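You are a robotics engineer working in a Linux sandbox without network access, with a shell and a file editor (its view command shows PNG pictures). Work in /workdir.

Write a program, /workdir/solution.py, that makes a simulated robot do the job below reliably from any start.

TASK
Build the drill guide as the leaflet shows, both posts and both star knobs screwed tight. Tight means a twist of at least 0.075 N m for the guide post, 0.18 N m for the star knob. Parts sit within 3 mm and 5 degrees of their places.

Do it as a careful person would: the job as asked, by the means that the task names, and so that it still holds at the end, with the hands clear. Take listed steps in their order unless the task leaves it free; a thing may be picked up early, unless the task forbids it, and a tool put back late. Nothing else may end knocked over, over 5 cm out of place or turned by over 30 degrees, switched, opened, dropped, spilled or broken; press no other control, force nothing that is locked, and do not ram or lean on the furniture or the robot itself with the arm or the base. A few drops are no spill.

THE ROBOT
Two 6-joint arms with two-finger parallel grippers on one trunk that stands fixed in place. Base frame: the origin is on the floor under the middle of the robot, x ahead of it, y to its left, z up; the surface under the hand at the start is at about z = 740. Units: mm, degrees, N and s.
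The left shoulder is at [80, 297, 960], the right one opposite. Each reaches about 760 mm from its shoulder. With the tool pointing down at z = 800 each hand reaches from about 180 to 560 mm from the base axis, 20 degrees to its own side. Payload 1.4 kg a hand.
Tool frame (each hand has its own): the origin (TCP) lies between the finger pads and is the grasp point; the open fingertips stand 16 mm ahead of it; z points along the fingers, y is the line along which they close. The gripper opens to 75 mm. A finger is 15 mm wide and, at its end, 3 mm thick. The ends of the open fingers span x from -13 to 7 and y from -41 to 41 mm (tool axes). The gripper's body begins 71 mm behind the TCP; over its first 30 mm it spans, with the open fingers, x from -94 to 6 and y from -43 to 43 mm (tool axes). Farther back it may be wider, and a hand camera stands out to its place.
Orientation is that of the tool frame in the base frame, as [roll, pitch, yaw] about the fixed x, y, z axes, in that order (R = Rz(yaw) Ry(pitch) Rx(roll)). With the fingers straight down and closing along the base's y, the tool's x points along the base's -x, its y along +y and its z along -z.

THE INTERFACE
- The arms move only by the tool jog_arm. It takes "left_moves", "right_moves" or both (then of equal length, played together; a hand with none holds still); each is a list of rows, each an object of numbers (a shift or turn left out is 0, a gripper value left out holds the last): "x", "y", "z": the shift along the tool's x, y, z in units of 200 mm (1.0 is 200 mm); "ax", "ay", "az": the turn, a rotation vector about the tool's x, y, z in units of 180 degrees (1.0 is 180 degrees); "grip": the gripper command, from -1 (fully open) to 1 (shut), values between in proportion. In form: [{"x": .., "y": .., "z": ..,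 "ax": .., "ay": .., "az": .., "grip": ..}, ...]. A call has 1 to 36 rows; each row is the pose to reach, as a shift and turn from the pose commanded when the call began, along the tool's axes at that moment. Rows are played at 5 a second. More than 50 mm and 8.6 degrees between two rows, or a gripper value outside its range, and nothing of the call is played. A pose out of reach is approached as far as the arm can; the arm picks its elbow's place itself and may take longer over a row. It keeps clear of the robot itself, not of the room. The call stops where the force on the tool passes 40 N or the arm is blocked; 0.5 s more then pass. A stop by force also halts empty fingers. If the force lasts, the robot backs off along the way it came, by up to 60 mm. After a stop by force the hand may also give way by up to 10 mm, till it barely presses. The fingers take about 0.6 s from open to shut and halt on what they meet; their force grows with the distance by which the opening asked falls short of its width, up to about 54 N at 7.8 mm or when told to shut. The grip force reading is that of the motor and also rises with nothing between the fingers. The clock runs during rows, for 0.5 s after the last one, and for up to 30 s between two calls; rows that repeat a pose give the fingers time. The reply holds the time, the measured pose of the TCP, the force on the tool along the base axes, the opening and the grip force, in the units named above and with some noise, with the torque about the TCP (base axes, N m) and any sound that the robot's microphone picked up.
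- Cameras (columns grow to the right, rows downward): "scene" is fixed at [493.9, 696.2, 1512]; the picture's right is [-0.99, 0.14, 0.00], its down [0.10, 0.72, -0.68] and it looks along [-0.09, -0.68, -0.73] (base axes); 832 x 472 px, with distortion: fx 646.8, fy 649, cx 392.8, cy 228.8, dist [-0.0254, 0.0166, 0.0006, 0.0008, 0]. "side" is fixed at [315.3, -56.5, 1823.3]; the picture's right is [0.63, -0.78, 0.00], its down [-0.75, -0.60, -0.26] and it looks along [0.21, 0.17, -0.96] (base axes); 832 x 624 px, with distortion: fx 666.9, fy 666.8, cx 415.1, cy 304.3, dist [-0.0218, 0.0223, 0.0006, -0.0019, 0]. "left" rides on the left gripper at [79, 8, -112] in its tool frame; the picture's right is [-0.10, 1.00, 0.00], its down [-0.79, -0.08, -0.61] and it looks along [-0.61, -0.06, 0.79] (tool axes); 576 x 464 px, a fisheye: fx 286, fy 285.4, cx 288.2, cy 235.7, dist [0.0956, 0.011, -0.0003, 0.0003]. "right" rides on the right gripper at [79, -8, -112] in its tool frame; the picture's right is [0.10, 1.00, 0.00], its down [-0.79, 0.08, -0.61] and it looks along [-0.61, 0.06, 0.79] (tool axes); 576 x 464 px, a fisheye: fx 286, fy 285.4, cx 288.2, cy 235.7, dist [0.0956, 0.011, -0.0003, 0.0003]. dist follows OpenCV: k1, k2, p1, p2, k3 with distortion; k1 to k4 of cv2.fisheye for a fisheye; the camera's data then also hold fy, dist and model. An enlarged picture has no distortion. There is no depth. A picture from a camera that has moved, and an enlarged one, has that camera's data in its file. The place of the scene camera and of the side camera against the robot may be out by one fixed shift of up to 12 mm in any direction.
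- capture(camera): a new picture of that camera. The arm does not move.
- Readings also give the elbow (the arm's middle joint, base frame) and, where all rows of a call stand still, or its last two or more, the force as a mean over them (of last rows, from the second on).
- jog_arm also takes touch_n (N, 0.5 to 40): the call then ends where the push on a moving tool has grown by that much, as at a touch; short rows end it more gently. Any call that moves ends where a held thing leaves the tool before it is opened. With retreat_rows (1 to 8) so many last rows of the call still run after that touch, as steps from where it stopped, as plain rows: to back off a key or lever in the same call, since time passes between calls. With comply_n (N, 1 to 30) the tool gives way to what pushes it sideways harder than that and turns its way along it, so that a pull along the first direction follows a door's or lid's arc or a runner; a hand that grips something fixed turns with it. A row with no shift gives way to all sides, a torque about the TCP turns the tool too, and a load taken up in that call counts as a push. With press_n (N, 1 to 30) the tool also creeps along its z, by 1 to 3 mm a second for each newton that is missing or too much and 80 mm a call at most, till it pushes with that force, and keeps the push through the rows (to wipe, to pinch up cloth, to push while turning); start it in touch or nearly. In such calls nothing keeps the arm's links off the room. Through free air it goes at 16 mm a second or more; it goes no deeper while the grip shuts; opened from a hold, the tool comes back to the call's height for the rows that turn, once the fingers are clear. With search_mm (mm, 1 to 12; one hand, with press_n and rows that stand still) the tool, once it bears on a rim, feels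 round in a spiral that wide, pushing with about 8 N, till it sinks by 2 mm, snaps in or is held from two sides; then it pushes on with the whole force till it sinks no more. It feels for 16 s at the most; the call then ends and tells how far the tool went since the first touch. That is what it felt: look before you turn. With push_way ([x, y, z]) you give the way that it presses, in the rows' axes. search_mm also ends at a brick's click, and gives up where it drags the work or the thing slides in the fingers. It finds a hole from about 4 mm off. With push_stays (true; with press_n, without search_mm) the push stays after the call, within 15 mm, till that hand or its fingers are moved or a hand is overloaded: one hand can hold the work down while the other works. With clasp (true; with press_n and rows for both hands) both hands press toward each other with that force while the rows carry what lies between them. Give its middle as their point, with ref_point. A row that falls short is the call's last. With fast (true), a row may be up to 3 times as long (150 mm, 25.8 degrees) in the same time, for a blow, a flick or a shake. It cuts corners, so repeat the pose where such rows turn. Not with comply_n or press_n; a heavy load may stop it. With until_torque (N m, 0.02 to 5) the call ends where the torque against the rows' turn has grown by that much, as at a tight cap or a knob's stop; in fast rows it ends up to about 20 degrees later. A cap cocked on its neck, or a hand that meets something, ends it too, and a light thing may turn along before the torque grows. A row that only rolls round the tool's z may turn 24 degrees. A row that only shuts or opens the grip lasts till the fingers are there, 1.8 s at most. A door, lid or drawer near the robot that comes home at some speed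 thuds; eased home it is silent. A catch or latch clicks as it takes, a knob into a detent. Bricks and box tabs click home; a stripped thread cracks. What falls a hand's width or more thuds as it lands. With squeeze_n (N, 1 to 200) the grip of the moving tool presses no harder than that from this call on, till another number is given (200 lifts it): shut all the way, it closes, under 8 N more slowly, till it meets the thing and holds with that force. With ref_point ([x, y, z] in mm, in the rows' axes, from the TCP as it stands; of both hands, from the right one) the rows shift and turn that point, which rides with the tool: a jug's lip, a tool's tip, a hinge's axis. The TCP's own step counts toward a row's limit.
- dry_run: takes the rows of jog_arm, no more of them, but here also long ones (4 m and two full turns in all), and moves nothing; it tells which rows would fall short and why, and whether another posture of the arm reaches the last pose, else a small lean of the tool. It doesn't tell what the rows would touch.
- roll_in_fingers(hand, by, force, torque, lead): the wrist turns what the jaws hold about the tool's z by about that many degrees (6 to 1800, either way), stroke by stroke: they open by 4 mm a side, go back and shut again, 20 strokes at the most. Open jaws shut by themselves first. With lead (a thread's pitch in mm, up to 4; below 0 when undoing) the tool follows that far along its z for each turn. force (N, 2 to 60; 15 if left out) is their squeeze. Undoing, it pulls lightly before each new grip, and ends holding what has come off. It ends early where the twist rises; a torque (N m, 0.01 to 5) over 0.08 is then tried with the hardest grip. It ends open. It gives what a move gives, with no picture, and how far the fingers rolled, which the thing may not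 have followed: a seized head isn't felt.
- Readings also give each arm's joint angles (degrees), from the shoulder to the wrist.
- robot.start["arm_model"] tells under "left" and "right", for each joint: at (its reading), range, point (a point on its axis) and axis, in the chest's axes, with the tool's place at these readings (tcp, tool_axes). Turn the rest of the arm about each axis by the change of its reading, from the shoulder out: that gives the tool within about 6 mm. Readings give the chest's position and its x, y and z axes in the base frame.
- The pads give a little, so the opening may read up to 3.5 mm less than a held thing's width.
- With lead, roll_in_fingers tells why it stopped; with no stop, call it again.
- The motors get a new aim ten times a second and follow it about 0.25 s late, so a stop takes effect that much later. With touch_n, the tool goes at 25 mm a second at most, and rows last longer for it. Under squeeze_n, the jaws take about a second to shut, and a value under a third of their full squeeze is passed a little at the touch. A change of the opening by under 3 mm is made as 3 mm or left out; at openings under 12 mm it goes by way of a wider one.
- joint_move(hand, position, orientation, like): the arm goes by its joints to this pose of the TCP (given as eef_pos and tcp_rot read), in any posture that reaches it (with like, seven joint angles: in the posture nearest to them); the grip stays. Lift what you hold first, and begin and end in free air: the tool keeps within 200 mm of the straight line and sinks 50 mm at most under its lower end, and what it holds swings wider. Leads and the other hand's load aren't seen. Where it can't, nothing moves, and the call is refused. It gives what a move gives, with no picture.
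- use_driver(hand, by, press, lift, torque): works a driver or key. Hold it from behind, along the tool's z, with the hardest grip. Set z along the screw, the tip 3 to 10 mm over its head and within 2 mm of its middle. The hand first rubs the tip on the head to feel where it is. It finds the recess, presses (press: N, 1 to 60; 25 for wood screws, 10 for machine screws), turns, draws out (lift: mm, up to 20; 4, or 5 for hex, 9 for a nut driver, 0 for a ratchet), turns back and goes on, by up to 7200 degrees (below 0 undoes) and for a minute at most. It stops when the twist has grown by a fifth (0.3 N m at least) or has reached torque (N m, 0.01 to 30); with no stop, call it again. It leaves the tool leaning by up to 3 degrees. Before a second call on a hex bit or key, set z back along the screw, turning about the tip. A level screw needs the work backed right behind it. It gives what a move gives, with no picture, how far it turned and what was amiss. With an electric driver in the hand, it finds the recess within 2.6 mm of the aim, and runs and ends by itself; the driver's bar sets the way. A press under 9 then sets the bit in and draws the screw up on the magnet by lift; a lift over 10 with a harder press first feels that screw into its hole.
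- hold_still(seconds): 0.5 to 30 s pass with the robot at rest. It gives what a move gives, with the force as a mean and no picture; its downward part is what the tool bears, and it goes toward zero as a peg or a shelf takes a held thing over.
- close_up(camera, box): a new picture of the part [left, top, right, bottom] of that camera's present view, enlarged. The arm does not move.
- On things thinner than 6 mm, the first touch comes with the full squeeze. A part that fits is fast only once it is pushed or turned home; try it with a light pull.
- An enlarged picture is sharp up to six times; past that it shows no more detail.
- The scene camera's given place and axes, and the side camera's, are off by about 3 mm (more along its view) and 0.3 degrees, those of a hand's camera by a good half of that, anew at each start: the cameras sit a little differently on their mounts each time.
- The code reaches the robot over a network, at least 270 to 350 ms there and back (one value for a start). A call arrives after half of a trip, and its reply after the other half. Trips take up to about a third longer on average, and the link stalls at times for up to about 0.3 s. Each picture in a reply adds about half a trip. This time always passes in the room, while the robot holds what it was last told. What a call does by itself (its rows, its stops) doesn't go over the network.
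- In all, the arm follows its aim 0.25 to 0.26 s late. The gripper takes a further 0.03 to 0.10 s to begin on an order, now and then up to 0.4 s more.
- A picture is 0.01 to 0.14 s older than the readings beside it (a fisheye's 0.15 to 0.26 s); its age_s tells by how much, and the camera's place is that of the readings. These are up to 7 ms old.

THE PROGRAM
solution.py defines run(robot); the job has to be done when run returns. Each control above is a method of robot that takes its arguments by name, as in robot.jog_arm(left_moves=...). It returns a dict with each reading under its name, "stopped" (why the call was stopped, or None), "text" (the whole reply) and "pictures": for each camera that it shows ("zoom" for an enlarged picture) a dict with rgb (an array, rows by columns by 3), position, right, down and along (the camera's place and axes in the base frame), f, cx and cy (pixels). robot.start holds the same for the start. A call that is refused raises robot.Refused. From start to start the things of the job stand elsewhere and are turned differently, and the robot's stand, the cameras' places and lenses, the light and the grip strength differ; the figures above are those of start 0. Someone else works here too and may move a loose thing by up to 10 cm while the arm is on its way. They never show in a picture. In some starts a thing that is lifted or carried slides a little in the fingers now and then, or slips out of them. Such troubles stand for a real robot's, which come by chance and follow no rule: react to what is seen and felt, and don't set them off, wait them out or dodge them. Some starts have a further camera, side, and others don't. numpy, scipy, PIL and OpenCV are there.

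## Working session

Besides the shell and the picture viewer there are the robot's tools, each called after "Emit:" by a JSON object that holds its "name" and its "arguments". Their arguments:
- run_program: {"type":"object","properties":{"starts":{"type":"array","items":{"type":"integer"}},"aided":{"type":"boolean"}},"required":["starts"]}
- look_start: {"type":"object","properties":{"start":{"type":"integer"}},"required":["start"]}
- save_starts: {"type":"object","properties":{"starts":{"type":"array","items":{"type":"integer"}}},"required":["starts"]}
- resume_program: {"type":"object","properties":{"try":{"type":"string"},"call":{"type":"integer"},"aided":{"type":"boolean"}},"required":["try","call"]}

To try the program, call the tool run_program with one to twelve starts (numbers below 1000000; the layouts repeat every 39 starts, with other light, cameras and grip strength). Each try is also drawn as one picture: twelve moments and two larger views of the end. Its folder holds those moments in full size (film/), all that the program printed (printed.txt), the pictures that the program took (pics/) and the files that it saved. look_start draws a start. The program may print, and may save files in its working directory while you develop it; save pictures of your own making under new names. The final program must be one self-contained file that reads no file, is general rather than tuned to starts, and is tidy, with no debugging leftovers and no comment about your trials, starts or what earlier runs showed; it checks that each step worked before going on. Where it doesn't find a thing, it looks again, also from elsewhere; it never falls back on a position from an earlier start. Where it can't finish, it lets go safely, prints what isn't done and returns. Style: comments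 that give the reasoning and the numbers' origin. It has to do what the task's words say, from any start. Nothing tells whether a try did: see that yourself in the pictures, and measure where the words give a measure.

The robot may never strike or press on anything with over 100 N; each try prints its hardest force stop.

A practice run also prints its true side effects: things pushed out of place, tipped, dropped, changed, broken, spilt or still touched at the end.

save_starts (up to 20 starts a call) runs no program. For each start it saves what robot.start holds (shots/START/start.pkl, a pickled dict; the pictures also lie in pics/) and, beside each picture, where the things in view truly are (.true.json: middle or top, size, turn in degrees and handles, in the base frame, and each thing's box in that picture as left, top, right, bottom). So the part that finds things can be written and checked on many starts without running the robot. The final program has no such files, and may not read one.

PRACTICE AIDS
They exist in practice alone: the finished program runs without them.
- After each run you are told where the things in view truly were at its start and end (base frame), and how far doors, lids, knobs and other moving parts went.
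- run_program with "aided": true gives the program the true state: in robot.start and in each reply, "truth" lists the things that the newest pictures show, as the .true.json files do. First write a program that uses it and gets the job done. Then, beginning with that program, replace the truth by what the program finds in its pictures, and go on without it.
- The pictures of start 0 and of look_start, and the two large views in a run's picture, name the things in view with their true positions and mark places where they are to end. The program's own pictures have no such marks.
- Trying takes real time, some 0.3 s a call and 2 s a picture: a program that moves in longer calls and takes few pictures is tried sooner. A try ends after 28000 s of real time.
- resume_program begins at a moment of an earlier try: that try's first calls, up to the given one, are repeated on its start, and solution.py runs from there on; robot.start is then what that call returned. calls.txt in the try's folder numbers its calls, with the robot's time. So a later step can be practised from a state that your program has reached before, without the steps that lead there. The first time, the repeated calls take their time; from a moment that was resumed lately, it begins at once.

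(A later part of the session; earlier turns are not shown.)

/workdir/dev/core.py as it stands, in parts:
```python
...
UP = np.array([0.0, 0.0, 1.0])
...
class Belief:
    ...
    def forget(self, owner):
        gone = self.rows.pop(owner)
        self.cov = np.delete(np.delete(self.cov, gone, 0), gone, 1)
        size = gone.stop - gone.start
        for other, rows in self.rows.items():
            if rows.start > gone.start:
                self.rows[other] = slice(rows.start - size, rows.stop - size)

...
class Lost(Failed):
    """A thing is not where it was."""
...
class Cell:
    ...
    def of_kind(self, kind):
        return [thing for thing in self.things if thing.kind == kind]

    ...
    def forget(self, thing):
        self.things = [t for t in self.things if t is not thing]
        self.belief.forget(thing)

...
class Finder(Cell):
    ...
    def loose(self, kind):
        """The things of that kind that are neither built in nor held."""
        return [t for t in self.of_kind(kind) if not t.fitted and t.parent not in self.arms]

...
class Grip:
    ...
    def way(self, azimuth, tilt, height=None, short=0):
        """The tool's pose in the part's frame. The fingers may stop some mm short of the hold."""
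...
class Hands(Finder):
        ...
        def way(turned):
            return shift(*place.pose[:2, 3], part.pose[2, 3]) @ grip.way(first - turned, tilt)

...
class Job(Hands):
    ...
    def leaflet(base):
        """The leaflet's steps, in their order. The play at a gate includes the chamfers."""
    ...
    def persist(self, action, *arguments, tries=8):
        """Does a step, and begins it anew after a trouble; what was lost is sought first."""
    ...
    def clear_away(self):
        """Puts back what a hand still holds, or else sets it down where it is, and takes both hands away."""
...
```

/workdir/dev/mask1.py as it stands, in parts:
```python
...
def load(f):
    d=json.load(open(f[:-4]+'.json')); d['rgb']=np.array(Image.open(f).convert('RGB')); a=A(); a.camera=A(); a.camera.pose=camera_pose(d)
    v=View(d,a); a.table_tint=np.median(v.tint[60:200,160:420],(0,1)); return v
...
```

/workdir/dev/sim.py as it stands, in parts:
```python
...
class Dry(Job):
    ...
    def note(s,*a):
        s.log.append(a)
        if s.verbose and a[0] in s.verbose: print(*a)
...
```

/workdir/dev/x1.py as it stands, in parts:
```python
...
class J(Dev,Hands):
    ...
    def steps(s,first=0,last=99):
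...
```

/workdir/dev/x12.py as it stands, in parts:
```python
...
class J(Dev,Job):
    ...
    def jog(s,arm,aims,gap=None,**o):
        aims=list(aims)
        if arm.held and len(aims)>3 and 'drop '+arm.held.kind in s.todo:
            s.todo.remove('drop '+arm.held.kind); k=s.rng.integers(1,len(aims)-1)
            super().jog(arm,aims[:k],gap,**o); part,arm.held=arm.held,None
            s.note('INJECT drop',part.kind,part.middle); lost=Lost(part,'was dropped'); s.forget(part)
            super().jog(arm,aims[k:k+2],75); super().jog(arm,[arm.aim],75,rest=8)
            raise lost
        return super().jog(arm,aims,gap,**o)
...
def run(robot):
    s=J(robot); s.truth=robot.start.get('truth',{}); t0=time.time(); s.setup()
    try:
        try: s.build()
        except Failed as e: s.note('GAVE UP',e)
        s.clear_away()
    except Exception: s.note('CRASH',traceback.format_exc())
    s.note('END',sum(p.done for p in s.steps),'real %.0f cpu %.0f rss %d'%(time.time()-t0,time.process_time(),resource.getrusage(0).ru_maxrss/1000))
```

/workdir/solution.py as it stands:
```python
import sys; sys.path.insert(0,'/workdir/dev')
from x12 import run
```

```bash
cd /workdir/dev; cat > x13.py <<'E'
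"""Chosen steps of the job; practises recovery by opening the hand on the way."""
from dbg import *
import traceback,resource,json
class J(Dev,Job):
    drop=False; cut=None
    def call(s,name,**kw):
        if s.cut is not None and name=='jog_arm':
            key=[k for k in kw if k.endswith('_moves')][0]; rows=kw[key]; k=int(s.cut*(len(rows)-2)); s.cut=None
            arm=s.arms[key[0]=='r']; rows=[dict(r,grip=-1.0 if i>=k else 1.0) for i,r in enumerate(rows[:k+3])]
            super().call(name,**{key:rows+rows[-1:]*6}); arm.aim=arm.read
            part=arm.held; lost=Lost(part,'was dropped'); arm.held=None; s.forget(part)
            s.note('INJECT drop',part.kind,lost.near); raise lost
        return super().call(name,**kw)
    def put(s,arm,place):
        if s.drop: s.drop=False; s.cut=s.rng.uniform(0.1,1)
        super().put(arm,place)
    def screw(s,place,*a):
        if place.kind in s.cfg['screw']: super().screw(place,*a)
    def build(s):
        n=os.path.basename(os.getcwd()).split('start')[1]
        s.cfg=json.load(open('/workdir/dev/plans.json'))[n]; s.rng=np.random.default_rng(int(n)+s.cfg.get('seed',0))
        s.persist(s.survey,tries=2); s.persist(s.draw_base_near,tries=5); s.steps=s.leaflet(s.of_kind('base')[0])
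        for i in s.cfg['steps']:
            place=s.steps[i]; s.note('=====',place.kind); s.drop=i in s.cfg['drop']
            try: s.persist(s.build_in,place,tries=s.cfg.get('tries',6))
            except Failed as e:
                s.note('GAVE UP',e); s.clear_away()
                if place.kind in s.cfg['screw'] or place.kind=='insert' and 0: return
                for t in s.loose(place.kind)[:1]: t.fitted=True
def run(robot):
    s=J(robot); s.truth=robot.start.get('truth',{}); t0=time.time()
    try:
        try: s.build()
        except Failed as e: s.note('GAVE UP',e)
        s.clear_away()
    except Exception: s.note('CRASH',traceback.format_exc())
    s.note('END',sum(p.done for p in s.steps),'real %.0f cpu %.0f rss %d'%(time.time()-t0,time.process_time(),resource.getrusage(0).ru_maxrss/1000))
E
python3 - <<'E'
import json
A={"steps":[0,1,2,3],"drop":[0,1,2,3],"screw":[]}
B={"steps":list(range(2,12)),"drop":list(range(4,12)),"screw":["post"]}
json.dump({**{str(n):A for n in (21,22,23,24,25)},**{str(n):B for n in (26,27,29,30,31)}},open('plans.json','w'))
E
cd ..; sed -i 's/^from x[0-9]* import run/from x13 import run/' solution.py; cd dev; (timeout 280 python3 sim.py 11 4 28 8 10 > /tmp/s1.txt 2>&1 &); timeout 280 python3 sim.py 21 22 26 27 17 | cut -c1-260; sleep 8; cut -c1-260 /tmp/s1.txt
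```

```text
21 ok 22s 340,20,90 Rl-1/10 |in l-1/10 v1 |bu l-6/28 v2 |po l-3/28 v2 sl10/160 v1 |po l-3/28 v2 sr10/160 v-1 |se l-1/28 v4 |se l-1/28 v3 |sp l-1/20 v4 |sp l-1/20 v4 |ca r-3/28 v4 |yo r-1/10 v4 |kn r-1/20 v4 sl10/160 v2 |kn r-1/10 v4 sr10/150 v-2
22 ok 21s 360,0,90 Rr-1/10 |in l-1/10 v3 |bu l-9/36 v3 |po l-7/36 v3 sl10/160 v1 |po l-8/44 v2 sr10/160 v-1 |se l-1/28 v4 |se l-1/28 v4 |sp l-1/20 v4 |sp l-1/20 v4 |ca r-4/28 v4 |yo r-1/10 v4 |kn r-1/20 v4 sl10/140 v3 |kn r-0/10 v4 sr10/140 v-3
26 ok 22s 360,0,90 Rr-1/10 |in l-1/10 v3 |bu l-22/60 v4 |po l-5/36 v3 sl10/160 v1 |po l-8/44 v2 sr10/160 v-1 |se l-1/28 v4 |se l-1/28 v3 |sp l-1/20 v4 |sp l-1/20 v4 |ca r-9/44 v3 |yo r-1/10 v4 |kn r-1/20 v4 sl10/140 v3 |kn r-1/10 v4 sr10/140 v-3
27 ok 21s 360,0,90 Rl-1/10 |in l-1/10 v1 |bu l-10/36 v2 |po l-9/44 v3 sl10/160 v1 |po l-9/44 v2 sr10/160 v-1 |se l-1/28 v4 |se l-1/28 v3 |sp l-1/20 v4 |sp l-1/20 v4 |ca r-3/20 v3 |yo r-1/10 v4 |kn r-1/20 v4 sl10/140 v3 |kn r-1/10 v4 sr10/140 v-3
17 ok 23s 360,0,90 Rr-0/10 |in l-3/28 v2 |bu l-13/44 v2 |po l-6/36 v3 sl10/160 v1 |po l-9/44 v2 sr10/160 v-1 |se l-1/28 v4 |se l-2/36 v4 |sp l-1/20 v4 |sp l-1/20 v4 |ca r-2/20 v3 |yo r-2/10 v4 |kn r-2/20 v4 sl10/150 v2 |kn r-1/10 v4 sr10/150 v-3
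11 ok 22s 360,0,90 Rr-1/10 |in l-1/10 v3 |bu l-7/28 v3 |po l-1/20 v3 sl10/160 v1 |po l-3/28 v2 sr10/160 v-1 |se l-1/28 v4 |se l-1/28 v4 |sp l-1/20 v4 |sp l-1/20 v4 |ca r-7/44 v4 |yo r-2/10 v4 |kn r-1/20 v4 sl10/140 v3 |kn r-0/10 v4 sr10/140 v-3
4 ok 23s 360,20,90 Rl-2/20 |in l-2/20 v3 |bu l-12/44 v3 |po l-13/52 v4 sl10/160 v1 |po l-13/52 v2 sr10/160 v-1 |se l-1/28 v4 |se l-1/28 v4 |sp l-1/20 v4 |sp l-1/20 v4 |ca r-9/44 v3 |yo r-2/10 v4 |kn r-2/20 v4 sl10/160 v2 |kn r-1/10 v4 sr10/120 v-2
28 ok 23s 360,0,90 Rr-0/10 |in l-1/20 v3 |bu l-25/60 v4 |po l-6/36 v3 sl10/160 v1 |po l-8/44 v2 sr10/160 v-1 |se l-1/28 v4 |se l-1/28 v3 |sp l-1/20 v4 |sp l-1/20 v4 |ca r-13/52 v3 |yo r-1/10 v4 |kn r-1/20 v4 sl10/140 v3 |kn r-1/10 v4 sr10/140 v-3
8 ok 21s 360,20,90 Rl-1/10 |in l-1/10 v3 |bu l-8/28 v3 |po l-3/28 v4 sl10/160 v1 |po l-3/28 v2 sr10/160 v-1 |se l-1/28 v4 |se l-1/28 v3 |sp l-1/20 v4 |sp l-1/20 v4 |ca r-6/36 v3 |yo r-2/20 v4 |kn r-2/20 v4 sl10/160 v2 |kn r-2/20 v4 sr10/120 v-2
10 ok 21s 360,0,90 Rr-0/10 |in l-1/10 v3 |bu r-10/44 v3 |po l-3/28 v3 sl10/160 v1 |po l-5/36 v2 sr10/160 v-1 |se l-0/28 v4 |se l-1/28 v4 |sp l-1/20 v4 |sp l-1/20 v4 |ca r-3/20 v3 |yo r-1/10 v4 |kn r-2/20 v4 sl10/150 v2 |kn r-1/10 v4 sr10/140 v-3
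```

Emit:
{"name": "run_program", "arguments": {"starts": [21,22,23,24,25,26,27,29,30,31], "aided": true}}

```text
start 21: the program ran to its end; ended at 818 s after 599 calls; force stops 0; side effects: none; picture: runs/031_start21/film.png
truly, at the start (base frame, mm): drill guide base middle [410.0, 61.0, 753.0], turned -101.0 degrees; centre insert middle [496.0, 247.0, 752.0], turned -84.0 degrees; drill bush middle [608.0, 260.0, 770.0], turned -79.0 degrees; spring seat middle [508.0, 305.0, 747.0], turned -74.0 degrees; return spring middle [379.0, 343.0, 767.0], turned -74.0 degrees; spring seat middle [443.0, 256.0, 747.0], turned -93.0 degrees; return spring middle [393.0, 243.0, 767.0], turned -100.0 degrees; chuck carriage middle [583.0, -122.0, 806.0], turned -120.0 degrees; top yoke middle [391.0, -155.0, 748.0], turned -113.0 degrees; guide post middle [584.0, 382.0, 836.0], turned 11.0 degrees; star knob middle [451.0, -312.0, 750.0], turned -18.0 degrees; guide post middle [596.0, 319.0, 836.0], turned 11.0 degrees; star knob middle [503.0, -280.0, 750.0], turned -1.0 degrees; post rack middle [596.0, 319.0, 757.0], turned -79.0 degrees; carriage rest middle [583.0, -122.0, 776.0], turned -120.0 degrees
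truly, at the end (base frame, mm): drill guide base middle [360.0, 38.0, 753.0], turned -87.0 degrees; centre insert middle [361.0, 38.0, 757.0], turned -140.0 degrees; drill bush middle [361.0, 38.0, 765.0], turned -12.0 degrees; spring seat middle [508.0, 305.0, 747.0], turned -74.0 degrees; return spring middle [379.0, 343.0, 767.0], turned -74.0 degrees; spring seat middle [443.0, 256.0, 747.0], turned -93.0 degrees; return spring middle [393.0, 243.0, 767.0], turned -100.0 degrees; chuck carriage middle [583.0, -122.0, 806.0], turned -120.0 degrees; top yoke middle [391.0, -155.0, 748.0], turned -113.0 degrees; guide post middle [585.0, 382.0, 850.0], turned 6.0 degrees; star knob middle [451.0, -312.0, 750.0], turned -18.0 degrees; guide post middle [357.0, 98.0, 847.0], turned 165.0 degrees; star knob middle [503.0, -280.0, 750.0], turned -1.0 degrees; post rack middle [596.0, 319.0, 757.0], turned -79.0 degrees; carriage rest middle [583.0, -122.0, 776.0], turned -120.0 degrees
Trying again: the insert was dropped
Trying again: the bush was dropped
Trying again: the bush would not go in
Trying again: things have moved round the post
Trying again: the post was dropped
Trying again: the post would not go in
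Trying again: the post would not go in
Trying again: the post would not go in
Trying again: the post was dropped
Trying again: the post is no longer where it was
Trying again: things have moved round the post

start 22: the program ran to its end; ended at 475 s after 308 calls; force stops 0; side effects: none; picture: runs/031_start22/film.png
truly, at the start (base frame, mm): drill guide base middle [424.0, -39.0, 753.0], turned -72.0 degrees; centre insert middle [399.0, 145.0, 752.0], turned -71.0 degrees; drill bush middle [592.0, 42.0, 770.0], turned -123.0 degrees; spring seat middle [440.0, 223.0, 747.0], turned -57.0 degrees; return spring middle [346.0, 227.0, 767.0], turned -102.0 degrees; spring seat middle [460.0, 277.0, 747.0], turned -98.0 degrees; return spring middle [558.0, 278.0, 767.0], turned -56.0 degrees; chuck carriage middle [610.0, -255.0, 806.0], turned -125.0 degrees; top yoke middle [456.0, -254.0, 748.0], turned -90.0 degrees; guide post middle [660.0, 147.0, 836.0], turned -33.0 degrees; star knob middle [330.0, -249.0, 750.0], turned -35.0 degrees; guide post middle [624.0, 92.0, 836.0], turned -33.0 degrees; star knob middle [388.0, -316.0, 750.0], turned -8.0 degrees; post rack middle [624.0, 92.0, 757.0], turned -123.0 degrees
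truly, at the end (base frame, mm): drill guide base middle [349.0, -10.0, 753.0], turned -97.0 degrees; centre insert middle [350.0, -10.0, 757.0], turned -66.0 degrees; drill bush middle [406.0, -196.0, 790.0], turned -97.0 degrees; spring seat middle [440.0, 223.0, 747.0], turned -57.0 degrees; return spring middle [346.0, 227.0, 767.0], turned -102.0 degrees; spring seat middle [460.0, 277.0, 747.0], turned -98.0 degrees; return spring middle [558.0, 278.0, 767.0], turned -56.0 degrees; chuck carriage middle [610.0, -255.0, 806.0], turned -125.0 degrees; top yoke middle [451.0, -292.0, 748.0], turned -75.0 degrees; guide post middle [342.0, -70.0, 847.0], turned -36.0 degrees; star knob middle [330.0, -249.0, 750.0], turned -35.0 degrees; guide post middle [336.0, 125.0, 746.0], turned 93.0 degrees; star knob middle [388.0, -316.0, 750.0], turned -8.0 degrees; post rack middle [431.0, -125.0, 757.0], turned -97.0 degrees; carriage rest middle [610.0, -255.0, 776.0], turned -125.0 degrees
Trying again: the insert was dropped
Trying again: the bush was dropped
Trying again: the bush is nowhere to be seen
Trying again: the bush can't be brought to its place from where it seems to be
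Trying again: the bush can't be brought to its place from where it seems to be
Trying again: the bush is nowhere to be seen
Trying again: the post was dropped
Trying again: the post was dropped
Trying again: the post can't be brought to its place from where it seems to be
Trying again: the post slipped out of the fingers
Trying again: the post can't be brought to its place from where it seems to be
Trying again: the post can't be brought to its place from where it seems to be

start 23: the program ran to its end; ended at 602 s after 389 calls; force stops 1, the hardest at 40 N; side effects: none; picture: runs/031_start23/film.png
truly, at the start (base frame, mm): drill guide base middle [414.0, 24.0, 753.0], turned -66.0 degrees; centre insert middle [447.0, 198.0, 752.0], turned -88.0 degrees; drill bush middle [604.0, 113.0, 770.0], turned -103.0 degrees; spring seat middle [510.0, 231.0, 747.0], turned -87.0 degrees; return spring middle [340.0, 213.0, 767.0], turned -91.0 degrees; spring seat middle [418.0, 347.0, 747.0], turned -110.0 degrees; return spring middle [390.0, 231.0, 767.0], turned -95.0 degrees; chuck carriage middle [577.0, -68.0, 806.0], turned -96.0 degrees; top yoke middle [410.0, -199.0, 748.0], turned -83.0 degrees; guide post middle [631.0, 235.0, 836.0], turned -13.0 degrees; star knob middle [310.0, -316.0, 750.0], turned -5.0 degrees; guide post middle [617.0, 172.0, 836.0], turned -13.0 degrees; star knob middle [511.0, -273.0, 750.0], turned 1.0 degrees; carriage rest middle [577.0, -68.0, 776.0], turned -96.0 degrees; post rack middle [617.0, 171.0, 757.0], turned -103.0 degrees
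truly, at the end (base frame, mm): drill guide base middle [351.0, 0.0, 753.0], turned -90.0 degrees; centre insert middle [352.0, 0.0, 757.0], turned 35.0 degrees; drill bush middle [352.0, 0.0, 765.0], turned -158.0 degrees; spring seat middle [430.0, 146.0, 747.0], turned 49.0 degrees; return spring middle [340.0, 213.0, 767.0], turned -91.0 degrees; spring seat middle [418.0, 347.0, 747.0], turned -110.0 degrees; return spring middle [390.0, 231.0, 767.0], turned -95.0 degrees; chuck carriage middle [577.0, -68.0, 806.0], turned -96.0 degrees; top yoke middle [410.0, -199.0, 748.0], turned -83.0 degrees; guide post middle [400.0, 248.0, 746.0], turned -93.0 degrees; star knob middle [310.0, -316.0, 750.0], turned -5.0 degrees; guide post middle [350.0, -60.0, 847.0], turned -41.0 degrees; star knob middle [511.0, -273.0, 750.0], turned 1.0 degrees
Trying again: the insert was dropped
Trying again: the insert can't be made out in the fingers
Trying again: the insert lay too badly in the fingers
Trying again: the insert would not go in
Trying again: the insert lay too badly in the fingers
Trying again: the bush was dropped
Trying again: the bush can't be brought to its place from where it seems to be
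Trying again: the post was dropped
Trying again: the left hand met something
Trying again: the post was dropped
Trying again: the post is no longer where it was
Trying again: the post is no longer where it was
Trying again: the post is no longer where it was

start 24: the program ran to its end; ended at 464 s after 308 calls; force stops 0; side effects: none; picture: runs/031_start24/film.png
truly, at the start (base frame, mm): drill guide base middle [423.0, 88.0, 753.0], turned -78.0 degrees; centre insert middle [461.0, 227.0, 752.0], turned -121.0 degrees; drill bush middle [613.0, 194.0, 770.0], turned -92.0 degrees; spring seat middle [378.0, 228.0, 747.0], turned -63.0 degrees; return spring middle [298.0, 227.0, 767.0], turned -100.0 degrees; spring seat middle [503.0, 386.0, 747.0], turned -79.0 degrees; return spring middle [433.0, 312.0, 767.0], turned -67.0 degrees; chuck carriage middle [577.0, -98.0, 806.0], turned -110.0 degrees; top yoke middle [361.0, -126.0, 748.0], turned -57.0 degrees; guide post middle [617.0, 319.0, 836.0], turned -2.0 degrees; star knob middle [351.0, -264.0, 750.0], turned -3.0 degrees; guide post middle [615.0, 254.0, 836.0], turned -2.0 degrees; star knob middle [557.0, -293.0, 750.0], turned 13.0 degrees; carriage rest middle [577.0, -98.0, 776.0], turned -110.0 degrees; post rack middle [615.0, 254.0, 757.0], turned -92.0 degrees
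truly, at the end (base frame, mm): drill guide base middle [361.0, 63.0, 753.0], turned -90.0 degrees; centre insert middle [361.0, 64.0, 757.0], turned -176.0 degrees; drill bush middle [361.0, 64.0, 765.0], turned -125.0 degrees; spring seat middle [378.0, 228.0, 747.0], turned -63.0 degrees; return spring middle [298.0, 227.0, 767.0], turned -100.0 degrees; spring seat middle [503.0, 386.0, 747.0], turned -79.0 degrees; return spring middle [433.0, 312.0, 767.0], turned -67.0 degrees; chuck carriage middle [577.0, -98.0, 806.0], turned -110.0 degrees; top yoke middle [361.0, -126.0, 748.0], turned -57.0 degrees; guide post middle [405.0, 251.0, 746.0], turned 95.0 degrees; star knob middle [351.0, -264.0, 750.0], turned -3.0 degrees; guide post middle [361.0, 3.0, 847.0], turned -30.0 degrees; star knob middle [557.0, -293.0, 750.0], turned 13.0 degrees; post rack middle [615.0, 254.0, 757.0], turned -92.0 degrees
Trying again: the insert was dropped
Trying again: the bush was dropped
Trying again: the post was dropped
Trying again: the post can't be brought to its place from where it seems to be
Trying again: the post is no longer where it was
Trying again: the post was dropped
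Trying again: the post is no longer where it was
Trying again: the post is no longer where it was

start 25: the program ran to its end; ended at 471 s after 283 calls; force stops 0; side effects: none; picture: runs/031_start25/film.png
truly, at the start (base frame, mm): drill guide base middle [412.0, -19.0, 753.0], turned -111.0 degrees; centre insert middle [466.0, 126.0, 752.0], turned -91.0 degrees; drill bush middle [638.0, 44.0, 770.0], turned -73.0 degrees; spring seat middle [473.0, 182.0, 747.0], turned -97.0 degrees; return spring middle [522.0, 124.0, 767.0], turned -105.0 degrees; spring seat middle [455.0, 239.0, 747.0], turned -93.0 degrees; return spring middle [400.0, 188.0, 767.0], turned -112.0 degrees; chuck carriage middle [636.0, -186.0, 806.0], turned -84.0 degrees; top yoke middle [357.0, -255.0, 748.0], turned -115.0 degrees; guide post middle [602.0, 164.0, 836.0], turned 17.0 degrees; star knob middle [561.0, -288.0, 750.0], turned 34.0 degrees; guide post middle [621.0, 101.0, 836.0], turned 17.0 degrees; star knob middle [367.0, -402.0, 750.0], turned 6.0 degrees; post rack middle [621.0, 101.0, 757.0], turned -73.0 degrees
truly, at the end (base frame, mm): drill guide base middle [342.0, 6.0, 753.0], turned -89.0 degrees; centre insert middle [343.0, 6.0, 757.0], turned -129.0 degrees; drill bush middle [621.0, 37.0, 790.0], turned -78.0 degrees; spring seat middle [395.0, 127.0, 747.0], turned 15.0 degrees; return spring middle [522.0, 124.0, 767.0], turned -105.0 degrees; spring seat middle [455.0, 239.0, 747.0], turned -93.0 degrees; return spring middle [400.0, 188.0, 767.0], turned -112.0 degrees; chuck carriage middle [636.0, -186.0, 806.0], turned -84.0 degrees; top yoke middle [357.0, -255.0, 748.0], turned -115.0 degrees; guide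 post middle [387.0, 265.0, 746.0], turned -38.0 degrees; star knob middle [561.0, -288.0, 750.0], turned 34.0 degrees; guide post middle [343.0, -54.0, 847.0], turned -19.0 degrees; star knob middle [367.0, -402.0, 750.0], turned 6.0 degrees
Trying again: the insert was dropped
Trying again: the bush was dropped
Trying again: the bush can't be brought to its place from where it seems to be
Trying again: the bush can't be brought to its place from where it seems to be
Trying again: the bush can't be brought to its place from where it seems to be
Trying again: the bush can't be brought to its place from where it seems to be
Trying again: the post was dropped
Trying again: the post is no longer where it was
Trying again: the post is no longer where it was
Trying again: the post was dropped
Trying again: the post is no longer where it was
Trying again: the post is no longer where it was

start 26: the program ran to its end; ended at 1372 s after 747 calls; force stops 0; side effects: none; picture: runs/031_start26/film.png
truly, at the start (base frame, mm): drill guide base middle [466.0, -15.0, 753.0], turned -76.0 degrees; centre insert middle [433.0, 129.0, 752.0], turned -60.0 degrees; drill bush middle [689.0, 87.0, 770.0], turned -63.0 degrees; spring seat middle [409.0, 196.0, 747.0], turned -75.0 degrees; return spring middle [498.0, 113.0, 767.0], turned -97.0 degrees; spring seat middle [517.0, 277.0, 747.0], turned -125.0 degrees; return spring middle [442.0, 250.0, 767.0], turned -79.0 degrees; chuck carriage middle [656.0, -186.0, 806.0], turned -60.0 degrees; top yoke middle [486.0, -255.0, 748.0], turned -105.0 degrees; guide post middle [631.0, 198.0, 836.0], turned 27.0 degrees; star knob middle [395.0, -263.0, 750.0], turned 22.0 degrees; guide post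 middle [661.0, 140.0, 836.0], turned 27.0 degrees; star knob middle [529.0, -379.0, 750.0], turned 34.0 degrees
truly, at the end (base frame, mm): drill guide base middle [353.0, -2.0, 753.0], turned -90.0 degrees; centre insert middle [433.0, 129.0, 752.0], turned -60.0 degrees; drill bush middle [689.0, 87.0, 770.0], turned -62.0 degrees; spring seat middle [353.0, 57.0, 773.0], turned 171.0 degrees; return spring middle [354.0, 58.0, 807.0], turned 164.0 degrees; spring seat middle [353.0, -62.0, 773.0], turned -149.0 degrees; return spring middle [352.0, -62.0, 807.0], turned -102.0 degrees; chuck carriage middle [467.0, -40.0, 758.0], turned -84.0 degrees; top yoke middle [353.0, -3.0, 914.0], turned -90.0 degrees; guide post middle [353.0, -62.0, 843.0], turned -11.0 degrees; star knob middle [357.0, -102.0, 754.0], turned -122.0 degrees; guide post middle [353.0, 58.0, 843.0], turned -1.0 degrees; star knob middle [353.0, -62.0, 938.0], turned 50.0 degrees
Trying again: the seat was dropped
Trying again: the seat was dropped
Trying again: the spring was dropped
Trying again: the spring was dropped
Trying again: things have moved round the spring
Trying again: the carriage was dropped
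Trying again: the carriage is no longer where it was
Trying again: the carriage did not come between the fingers
Trying again: the carriage did not come between the fingers
Trying again: the carriage did not come between the fingers
Trying again: things have moved round the yoke
Trying again: the yoke was dropped
Trying again: the knob was dropped
Trying again: the knob can't be brought to its place from where it seems to be
Trying again: the knob can't be brought to its place from where it seems to be
Trying again: the knob can't be brought to its place from where it seems to be
Trying again: the knob can't be brought to its place from where it seems to be
Trying again: the knob can't be brought to its place from where it seems to be

start 27: the program ran to its end; ended at 1820 s after 1029 calls; force stops 0; side effects: none; picture: runs/031_start27/film.png
truly, at the start (base frame, mm): drill guide base middle [402.0, 1.0, 753.0], turned -92.0 degrees; centre insert middle [492.0, 173.0, 752.0], turned -80.0 degrees; drill bush middle [639.0, 90.0, 770.0], turned -102.0 degrees; spring seat middle [410.0, 271.0, 747.0], turned -125.0 degrees; return spring middle [333.0, 185.0, 767.0], turned -117.0 degrees; spring seat middle [399.0, 366.0, 747.0], turned -71.0 degrees; return spring middle [556.0, 342.0, 767.0], turned -122.0 degrees; chuck carriage middle [557.0, -162.0, 806.0], turned -90.0 degrees; top yoke middle [419.0, -200.0, 748.0], turned -91.0 degrees; guide post middle [665.0, 213.0, 836.0], turned -12.0 degrees; star knob middle [468.0, -360.0, 750.0], turned 8.0 degrees; guide post middle [651.0, 149.0, 836.0], turned -12.0 degrees; star knob middle [520.0, -327.0, 750.0], turned -31.0 degrees; carriage rest middle [557.0, -162.0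, 776.0], turned -90.0 degrees; post rack middle [651.0, 149.0, 757.0], turned -102.0 degrees
truly, at the end (base frame, mm): drill guide base middle [363.0, 11.0, 753.0], turned -89.0 degrees; centre insert middle [492.0, 173.0, 752.0], turned -80.0 degrees; drill bush middle [639.0, 90.0, 770.0], turned -102.0 degrees; spring seat middle [364.0, -49.0, 773.0], turned -156.0 degrees; return spring middle [363.0, -49.0, 807.0], turned -143.0 degrees; spring seat middle [363.0, 71.0, 773.0], turned 9.0 degrees; return spring middle [363.0, 72.0, 807.0], turned -136.0 degrees; chuck carriage middle [391.0, 4.0, 794.0], turned -95.0 degrees; top yoke middle [364.0, 11.0, 914.0], turned -89.0 degrees; guide post middle [362.0, 71.0, 843.0], turned -49.0 degrees; star knob middle [364.0, -49.0, 938.0], turned 71.0 degrees; guide post middle [364.0, -49.0, 843.0], turned -49.0 degrees; star knob middle [125.0, -345.0, 753.0], turned -17.0 degrees; carriage rest middle [556.0, -163.0, 776.0], turned -90.0 degrees
Trying again: the seat was dropped
Trying again: the seat was dropped
Trying again: the spring was dropped
Trying again: the spring was dropped
Trying again: the carriage was dropped
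Trying again: the carriage is nowhere to be seen
Trying again: the carriage is nowhere to be seen
Trying again: the carriage is nowhere to be seen
Trying again: the carriage is nowhere to be seen
Trying again: the yoke was dropped
Trying again: the knob was dropped
Trying again: the knob was dropped
Trying again: the knob can't be brought to its place from where it seems to be
Trying again: the knob can't be brought to its place from where it seems to be
Trying again: the knob can't be brought to its place from where it seems to be
Trying again: the knob can't be brought to its place from where it seems to be

start 29: the program ran to its end; ended at 1683 s after 939 calls; force stops 0; side effects: guide seat1 on the floor; picture: runs/031_start29/film.png
truly, at the start (base frame, mm): drill guide base middle [433.0, -7.0, 753.0], turned -82.0 degrees; centre insert middle [463.0, 140.0, 752.0], turned -105.0 degrees; drill bush middle [565.0, 31.0, 770.0], turned -91.0 degrees; spring seat middle [379.0, 145.0, 747.0], turned -93.0 degrees; return spring middle [328.0, 219.0, 767.0], turned -81.0 degrees; spring seat middle [541.0, 288.0, 747.0], turned -62.0 degrees; return spring middle [426.0, 254.0, 767.0], turned -100.0 degrees; chuck carriage middle [587.0, -170.0, 806.0], turned -76.0 degrees; top yoke middle [469.0, -256.0, 748.0], turned -97.0 degrees; guide post middle [567.0, 156.0, 836.0], turned -1.0 degrees; star knob middle [405.0, -390.0, 750.0], turned -34.0 degrees; guide post middle [566.0, 91.0, 836.0], turned -1.0 degrees; star knob middle [562.0, -335.0, 750.0], turned 30.0 degrees; post rack middle [566.0, 91.0, 757.0], turned -91.0 degrees
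truly, at the end (base frame, mm): drill guide base middle [344.0, 3.0, 753.0], turned -89.0 degrees; centre insert middle [463.0, 140.0, 752.0], turned -105.0 degrees; drill bush middle [565.0, 31.0, 770.0], turned -91.0 degrees; spring seat middle [345.0, -57.0, 773.0], turned -122.0 degrees; return spring middle [344.0, -58.0, 807.0], turned -115.0 degrees; spring seat middle [-62.0, 317.0, 12.0], turned -7.0 degrees; return spring middle [344.0, 63.0, 793.0], turned 174.0 degrees; chuck carriage middle [446.0, -162.0, 758.0], turned -57.0 degrees; top yoke middle [344.0, 4.0, 914.0], turned -89.0 degrees; guide post middle [345.0, -57.0, 843.0], turned -50.0 degrees; star knob middle [399.0, -206.0, 750.0], turned 34.0 degrees; guide post middle [343.0, 63.0, 843.0], turned -19.0 degrees; star knob middle [345.0, -57.0, 938.0], turned 71.0 degrees; carriage rest middle [584.0, -171.0, 776.0], turned -76.0 degrees
Trying again: the seat was dropped
Trying again: the seat was dropped
Trying again: the seat is nowhere to be seen
Trying again: the seat is nowhere to be seen
Trying again: the seat is nowhere to be seen
Trying again: the seat is nowhere to be seen
Trying again: the spring was dropped
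Trying again: the spring was dropped
Trying again: the carriage was dropped
Trying again: the carriage is no longer where it was
Trying again: the carriage is no longer where it was
Trying again: the carriage is no longer where it was
Trying again: the carriage is no longer where it was
Trying again: the yoke was dropped
Trying again: the knob was dropped
Trying again: the knob can't be brought to its place from where it seems to be
Trying again: the knob can't be brought to its place from where it seems to be
Trying again: the knob can't be brought to its place from where it seems to be
Trying again: the knob can't be brought to its place from where it seems to be
Trying again: the knob can't be brought to its place from where it seems to be

start 30: the program ran to its end; ended at 1605 s after 940 calls; force stops 0; side effects: guide seat1 on the floor; picture: runs/031_start30/film.png
truly, at the start (base frame, mm): drill guide base middle [407.0, 64.0, 753.0], turned -116.0 degrees; centre insert middle [557.0, 104.0, 752.0], turned -82.0 degrees; drill bush middle [651.0, 132.0, 770.0], turned -90.0 degrees; spring seat middle [391.0, 249.0, 747.0], turned -112.0 degrees; return spring middle [306.0, 196.0, 767.0], turned -80.0 degrees; spring seat middle [457.0, 285.0, 747.0], turned -108.0 degrees; return spring middle [548.0, 317.0, 767.0], turned -68.0 degrees; chuck carriage middle [659.0, -111.0, 806.0], turned -96.0 degrees; top yoke middle [371.0, -138.0, 748.0], turned -67.0 degrees; guide post middle [650.0, 257.0, 836.0], turned 0.0 degrees; star knob middle [444.0, -278.0, 750.0], turned -12.0 degrees; guide post middle [650.0, 192.0, 836.0], turned 0.0 degrees; star knob middle [587.0, -137.0, 750.0], turned -4.0 degrees; post rack middle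 [650.0, 192.0, 757.0], turned -90.0 degrees
truly, at the end (base frame, mm): drill guide base middle [352.0, 52.0, 753.0], turned -92.0 degrees; centre insert middle [557.0, 104.0, 752.0], turned -82.0 degrees; drill bush middle [650.0, 132.0, 770.0], turned -90.0 degrees; spring seat middle [351.0, -8.0, 773.0], turned -163.0 degrees; return spring middle [354.0, 112.0, 793.0], turned -128.0 degrees; spring seat middle [64.0, 270.0, 12.0], turned -92.0 degrees; return spring middle [350.0, -7.0, 807.0], turned -135.0 degrees; chuck carriage middle [415.0, 55.0, 766.0], turned -110.0 degrees; top yoke middle [353.0, 52.0, 914.0], turned -92.0 degrees; guide post middle [350.0, -8.0, 843.0], turned -52.0 degrees; star knob middle [350.0, -8.0, 938.0], turned 8.0 degrees; guide post middle [354.0, 112.0, 843.0], turned -22.0 degrees; star knob middle [354.0, 112.0, 938.0], turned 28.0 degrees
Trying again: the seat was dropped
Trying again: things have moved round the seat
Trying again: the seat was dropped
Trying again: the seat is nowhere to be seen
Trying again: the seat is nowhere to be seen
Trying again: the seat is nowhere to be seen
Trying again: the spring was dropped
Trying again: the spring was dropped
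Trying again: the carriage was dropped
Trying again: the carriage is nowhere to be seen
Trying again: the carriage is nowhere to be seen
Trying again: the carriage is nowhere to be seen
Trying again: the carriage is nowhere to be seen
Trying again: the yoke was dropped
Trying again: the knob was dropped
Trying again: the knob was dropped

start 31: the program ran to its end; ended at 1507 s after 832 calls; force stops 0; side effects: none; picture: runs/031_start31/film.png
truly, at the start (base frame, mm): drill guide base middle [436.0, -18.0, 753.0], turned -100.0 degrees; centre insert middle [415.0, 120.0, 752.0], turned -113.0 degrees; drill bush middle [615.0, 157.0, 770.0], turned -98.0 degrees; spring seat middle [500.0, 180.0, 747.0], turned -101.0 degrees; return spring middle [336.0, 206.0, 767.0], turned -70.0 degrees; spring seat middle [435.0, 274.0, 747.0], turned -128.0 degrees; return spring middle [377.0, 291.0, 767.0], turned -55.0 degrees; chuck carriage middle [578.0, -277.0, 806.0], turned -102.0 degrees; top yoke middle [407.0, -240.0, 748.0], turned -86.0 degrees; guide post middle [632.0, 281.0, 836.0], turned -8.0 degrees; star knob middle [423.0, -388.0, 750.0], turned -23.0 degrees; guide post middle [623.0, 216.0, 836.0], turned -8.0 degrees; star knob middle [484.0, -267.0, 750.0], turned 26.0 degrees; post rack middle [623.0, 216.0, 757.0], turned -98.0 degrees; carriage rest middle [578.0, -277.0, 776.0], turned -102.0 degrees
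truly, at the end (base frame, mm): drill guide base middle [350.0, -17.0, 753.0], turned -92.0 degrees; centre insert middle [415.0, 120.0, 752.0], turned -113.0 degrees; drill bush middle [614.0, 157.0, 770.0], turned -98.0 degrees; spring seat middle [347.0, -77.0, 773.0], turned -143.0 degrees; return spring middle [347.0, -76.0, 807.0], turned -63.0 degrees; spring seat middle [352.0, 43.0, 773.0], turned -128.0 degrees; return spring middle [353.0, 43.0, 807.0], turned -107.0 degrees; chuck carriage middle [521.0, -84.0, 758.0], turned -66.0 degrees; top yoke middle [350.0, -16.0, 914.0], turned -92.0 degrees; guide post middle [347.0, -77.0, 843.0], turned -62.0 degrees; star knob middle [352.0, 43.0, 938.0], turned 79.0 degrees; guide post middle [352.0, 43.0, 843.0], turned -32.0 degrees; star knob middle [347.0, -77.0, 938.0], turned 108.0 degrees; carriage rest middle [574.0, -278.0, 776.0], turned -102.0 degrees
Trying again: the base slipped out of the fingers
Trying again: the seat was dropped
Trying again: the seat was dropped
Trying again: the spring was dropped
Trying again: the spring was dropped
Trying again: the carriage was dropped
Trying again: the carriage is no longer where it was
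Trying again: the carriage is no longer where it was
Trying again: the carriage is no longer where it was
Trying again: the carriage did not come between the fingers
Trying again: the yoke was dropped
Trying again: the knob was dropped
Trying again: the knob was dropped
```

```bash
cd /workdir; wc -l src/*.py; cat st.sh lv.sh; cat dev/plans.json | head -50; ls runs | tail -30
```

```text
   417 src/a_geometry.py
   592 src/b_vision.py
   323 src/c_motion.py
   260 src/d_finding.py
   553 src/e_hands.py
   169 src/f_job.py
  2314 total
#!/bin/bash
# st.sh RUN : one line per start
for d in /workdir/runs/$1_start*; do echo -n "${d##*start}: "; awk '/=====/{k=substr($4,1,4)} /CAUGHT|RUBS|STUCK/{printf "%s:%s%s ", k, $3, ($4!="")?"("int($4)")":""} /FAILED|GAVE|CRASH|INJECT|END|no viewpoint/{c=$1; $1=$2=""; gsub(/FAILED|the /,""); gsub(/ +/," "); printf "[%s%s] ", c, substr($0,1,48)} {l=$1} END{print k}' $d/log.txt | cut -c1-${2:-420}; done
#!/bin/bash
# lv.sh RUNDIR from to keep-regex [width]
awk -v a=$2 -v b=$3 '$1>=a && $1<=b' /workdir/runs/$1/log.txt | grep -E "$4" | sed -E 's/np.float64//g; s/ +/ /g; s/\[ /[/g; s/ \]/]/g; s/^ //' | cut -c1-${5:-140}
{"21": {"steps": [0, 1, 2, 3], "drop": [0, 1, 2, 3], "screw": []}, "22": {"steps": [0, 1, 2, 3], "drop": [0, 1, 2, 3], "screw": []}, "23": {"steps": [0, 1, 2, 3], "drop": [0, 1, 2, 3], "screw": []}, "24": {"steps": [0, 1, 2, 3], "drop": [0, 1, 2, 3], "screw": []}, "25": {"steps": [0, 1, 2, 3], "drop": [0, 1, 2, 3], "screw": []}, "26": {"steps": [2, 3, 4, 5, 6, 7, 8, 9, 10, 11], "drop": [4, 5, 6, 7, 8, 9, 10, 11], "screw": ["post"]}, "27": {"steps": [2, 3, 4, 5, 6, 7, 8, 9, 10, 11], "drop": [4, 5, 6, 7, 8, 9, 10, 11], "screw": ["post"]}, "29": {"steps": [2, 3, 4, 5, 6, 7, 8, 9, 10, 11], "drop": [4, 5, 6, 7, 8, 9, 10, 11], "screw":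 ["post"]}, "30": {"steps": [2, 3, 4, 5, 6, 7, 8, 9, 10, 11], "drop": [4, 5, 6, 7, 8, 9, 10, 11], "screw": ["post"]}, "31": {"steps": [2, 3, 4, 5, 6, 7, 8, 9, 10, 11], "drop": [4, 5, 6, 7, 8, 9, 10, 11], "screw": ["post"]}}029_start0
029_start1
029_start10
029_start11
029_start12
029_start13
029_start14
029_start2
029_start4
029_start8
030_start10
030_start11
030_start12
030_start13
030_start15
030_start17
030_start20
030_start28
030_start4
030_start8
031_start21
031_start22
031_start23
031_start24
031_start25
031_start26
031_start27
031_start29
031_start30
031_start31
```

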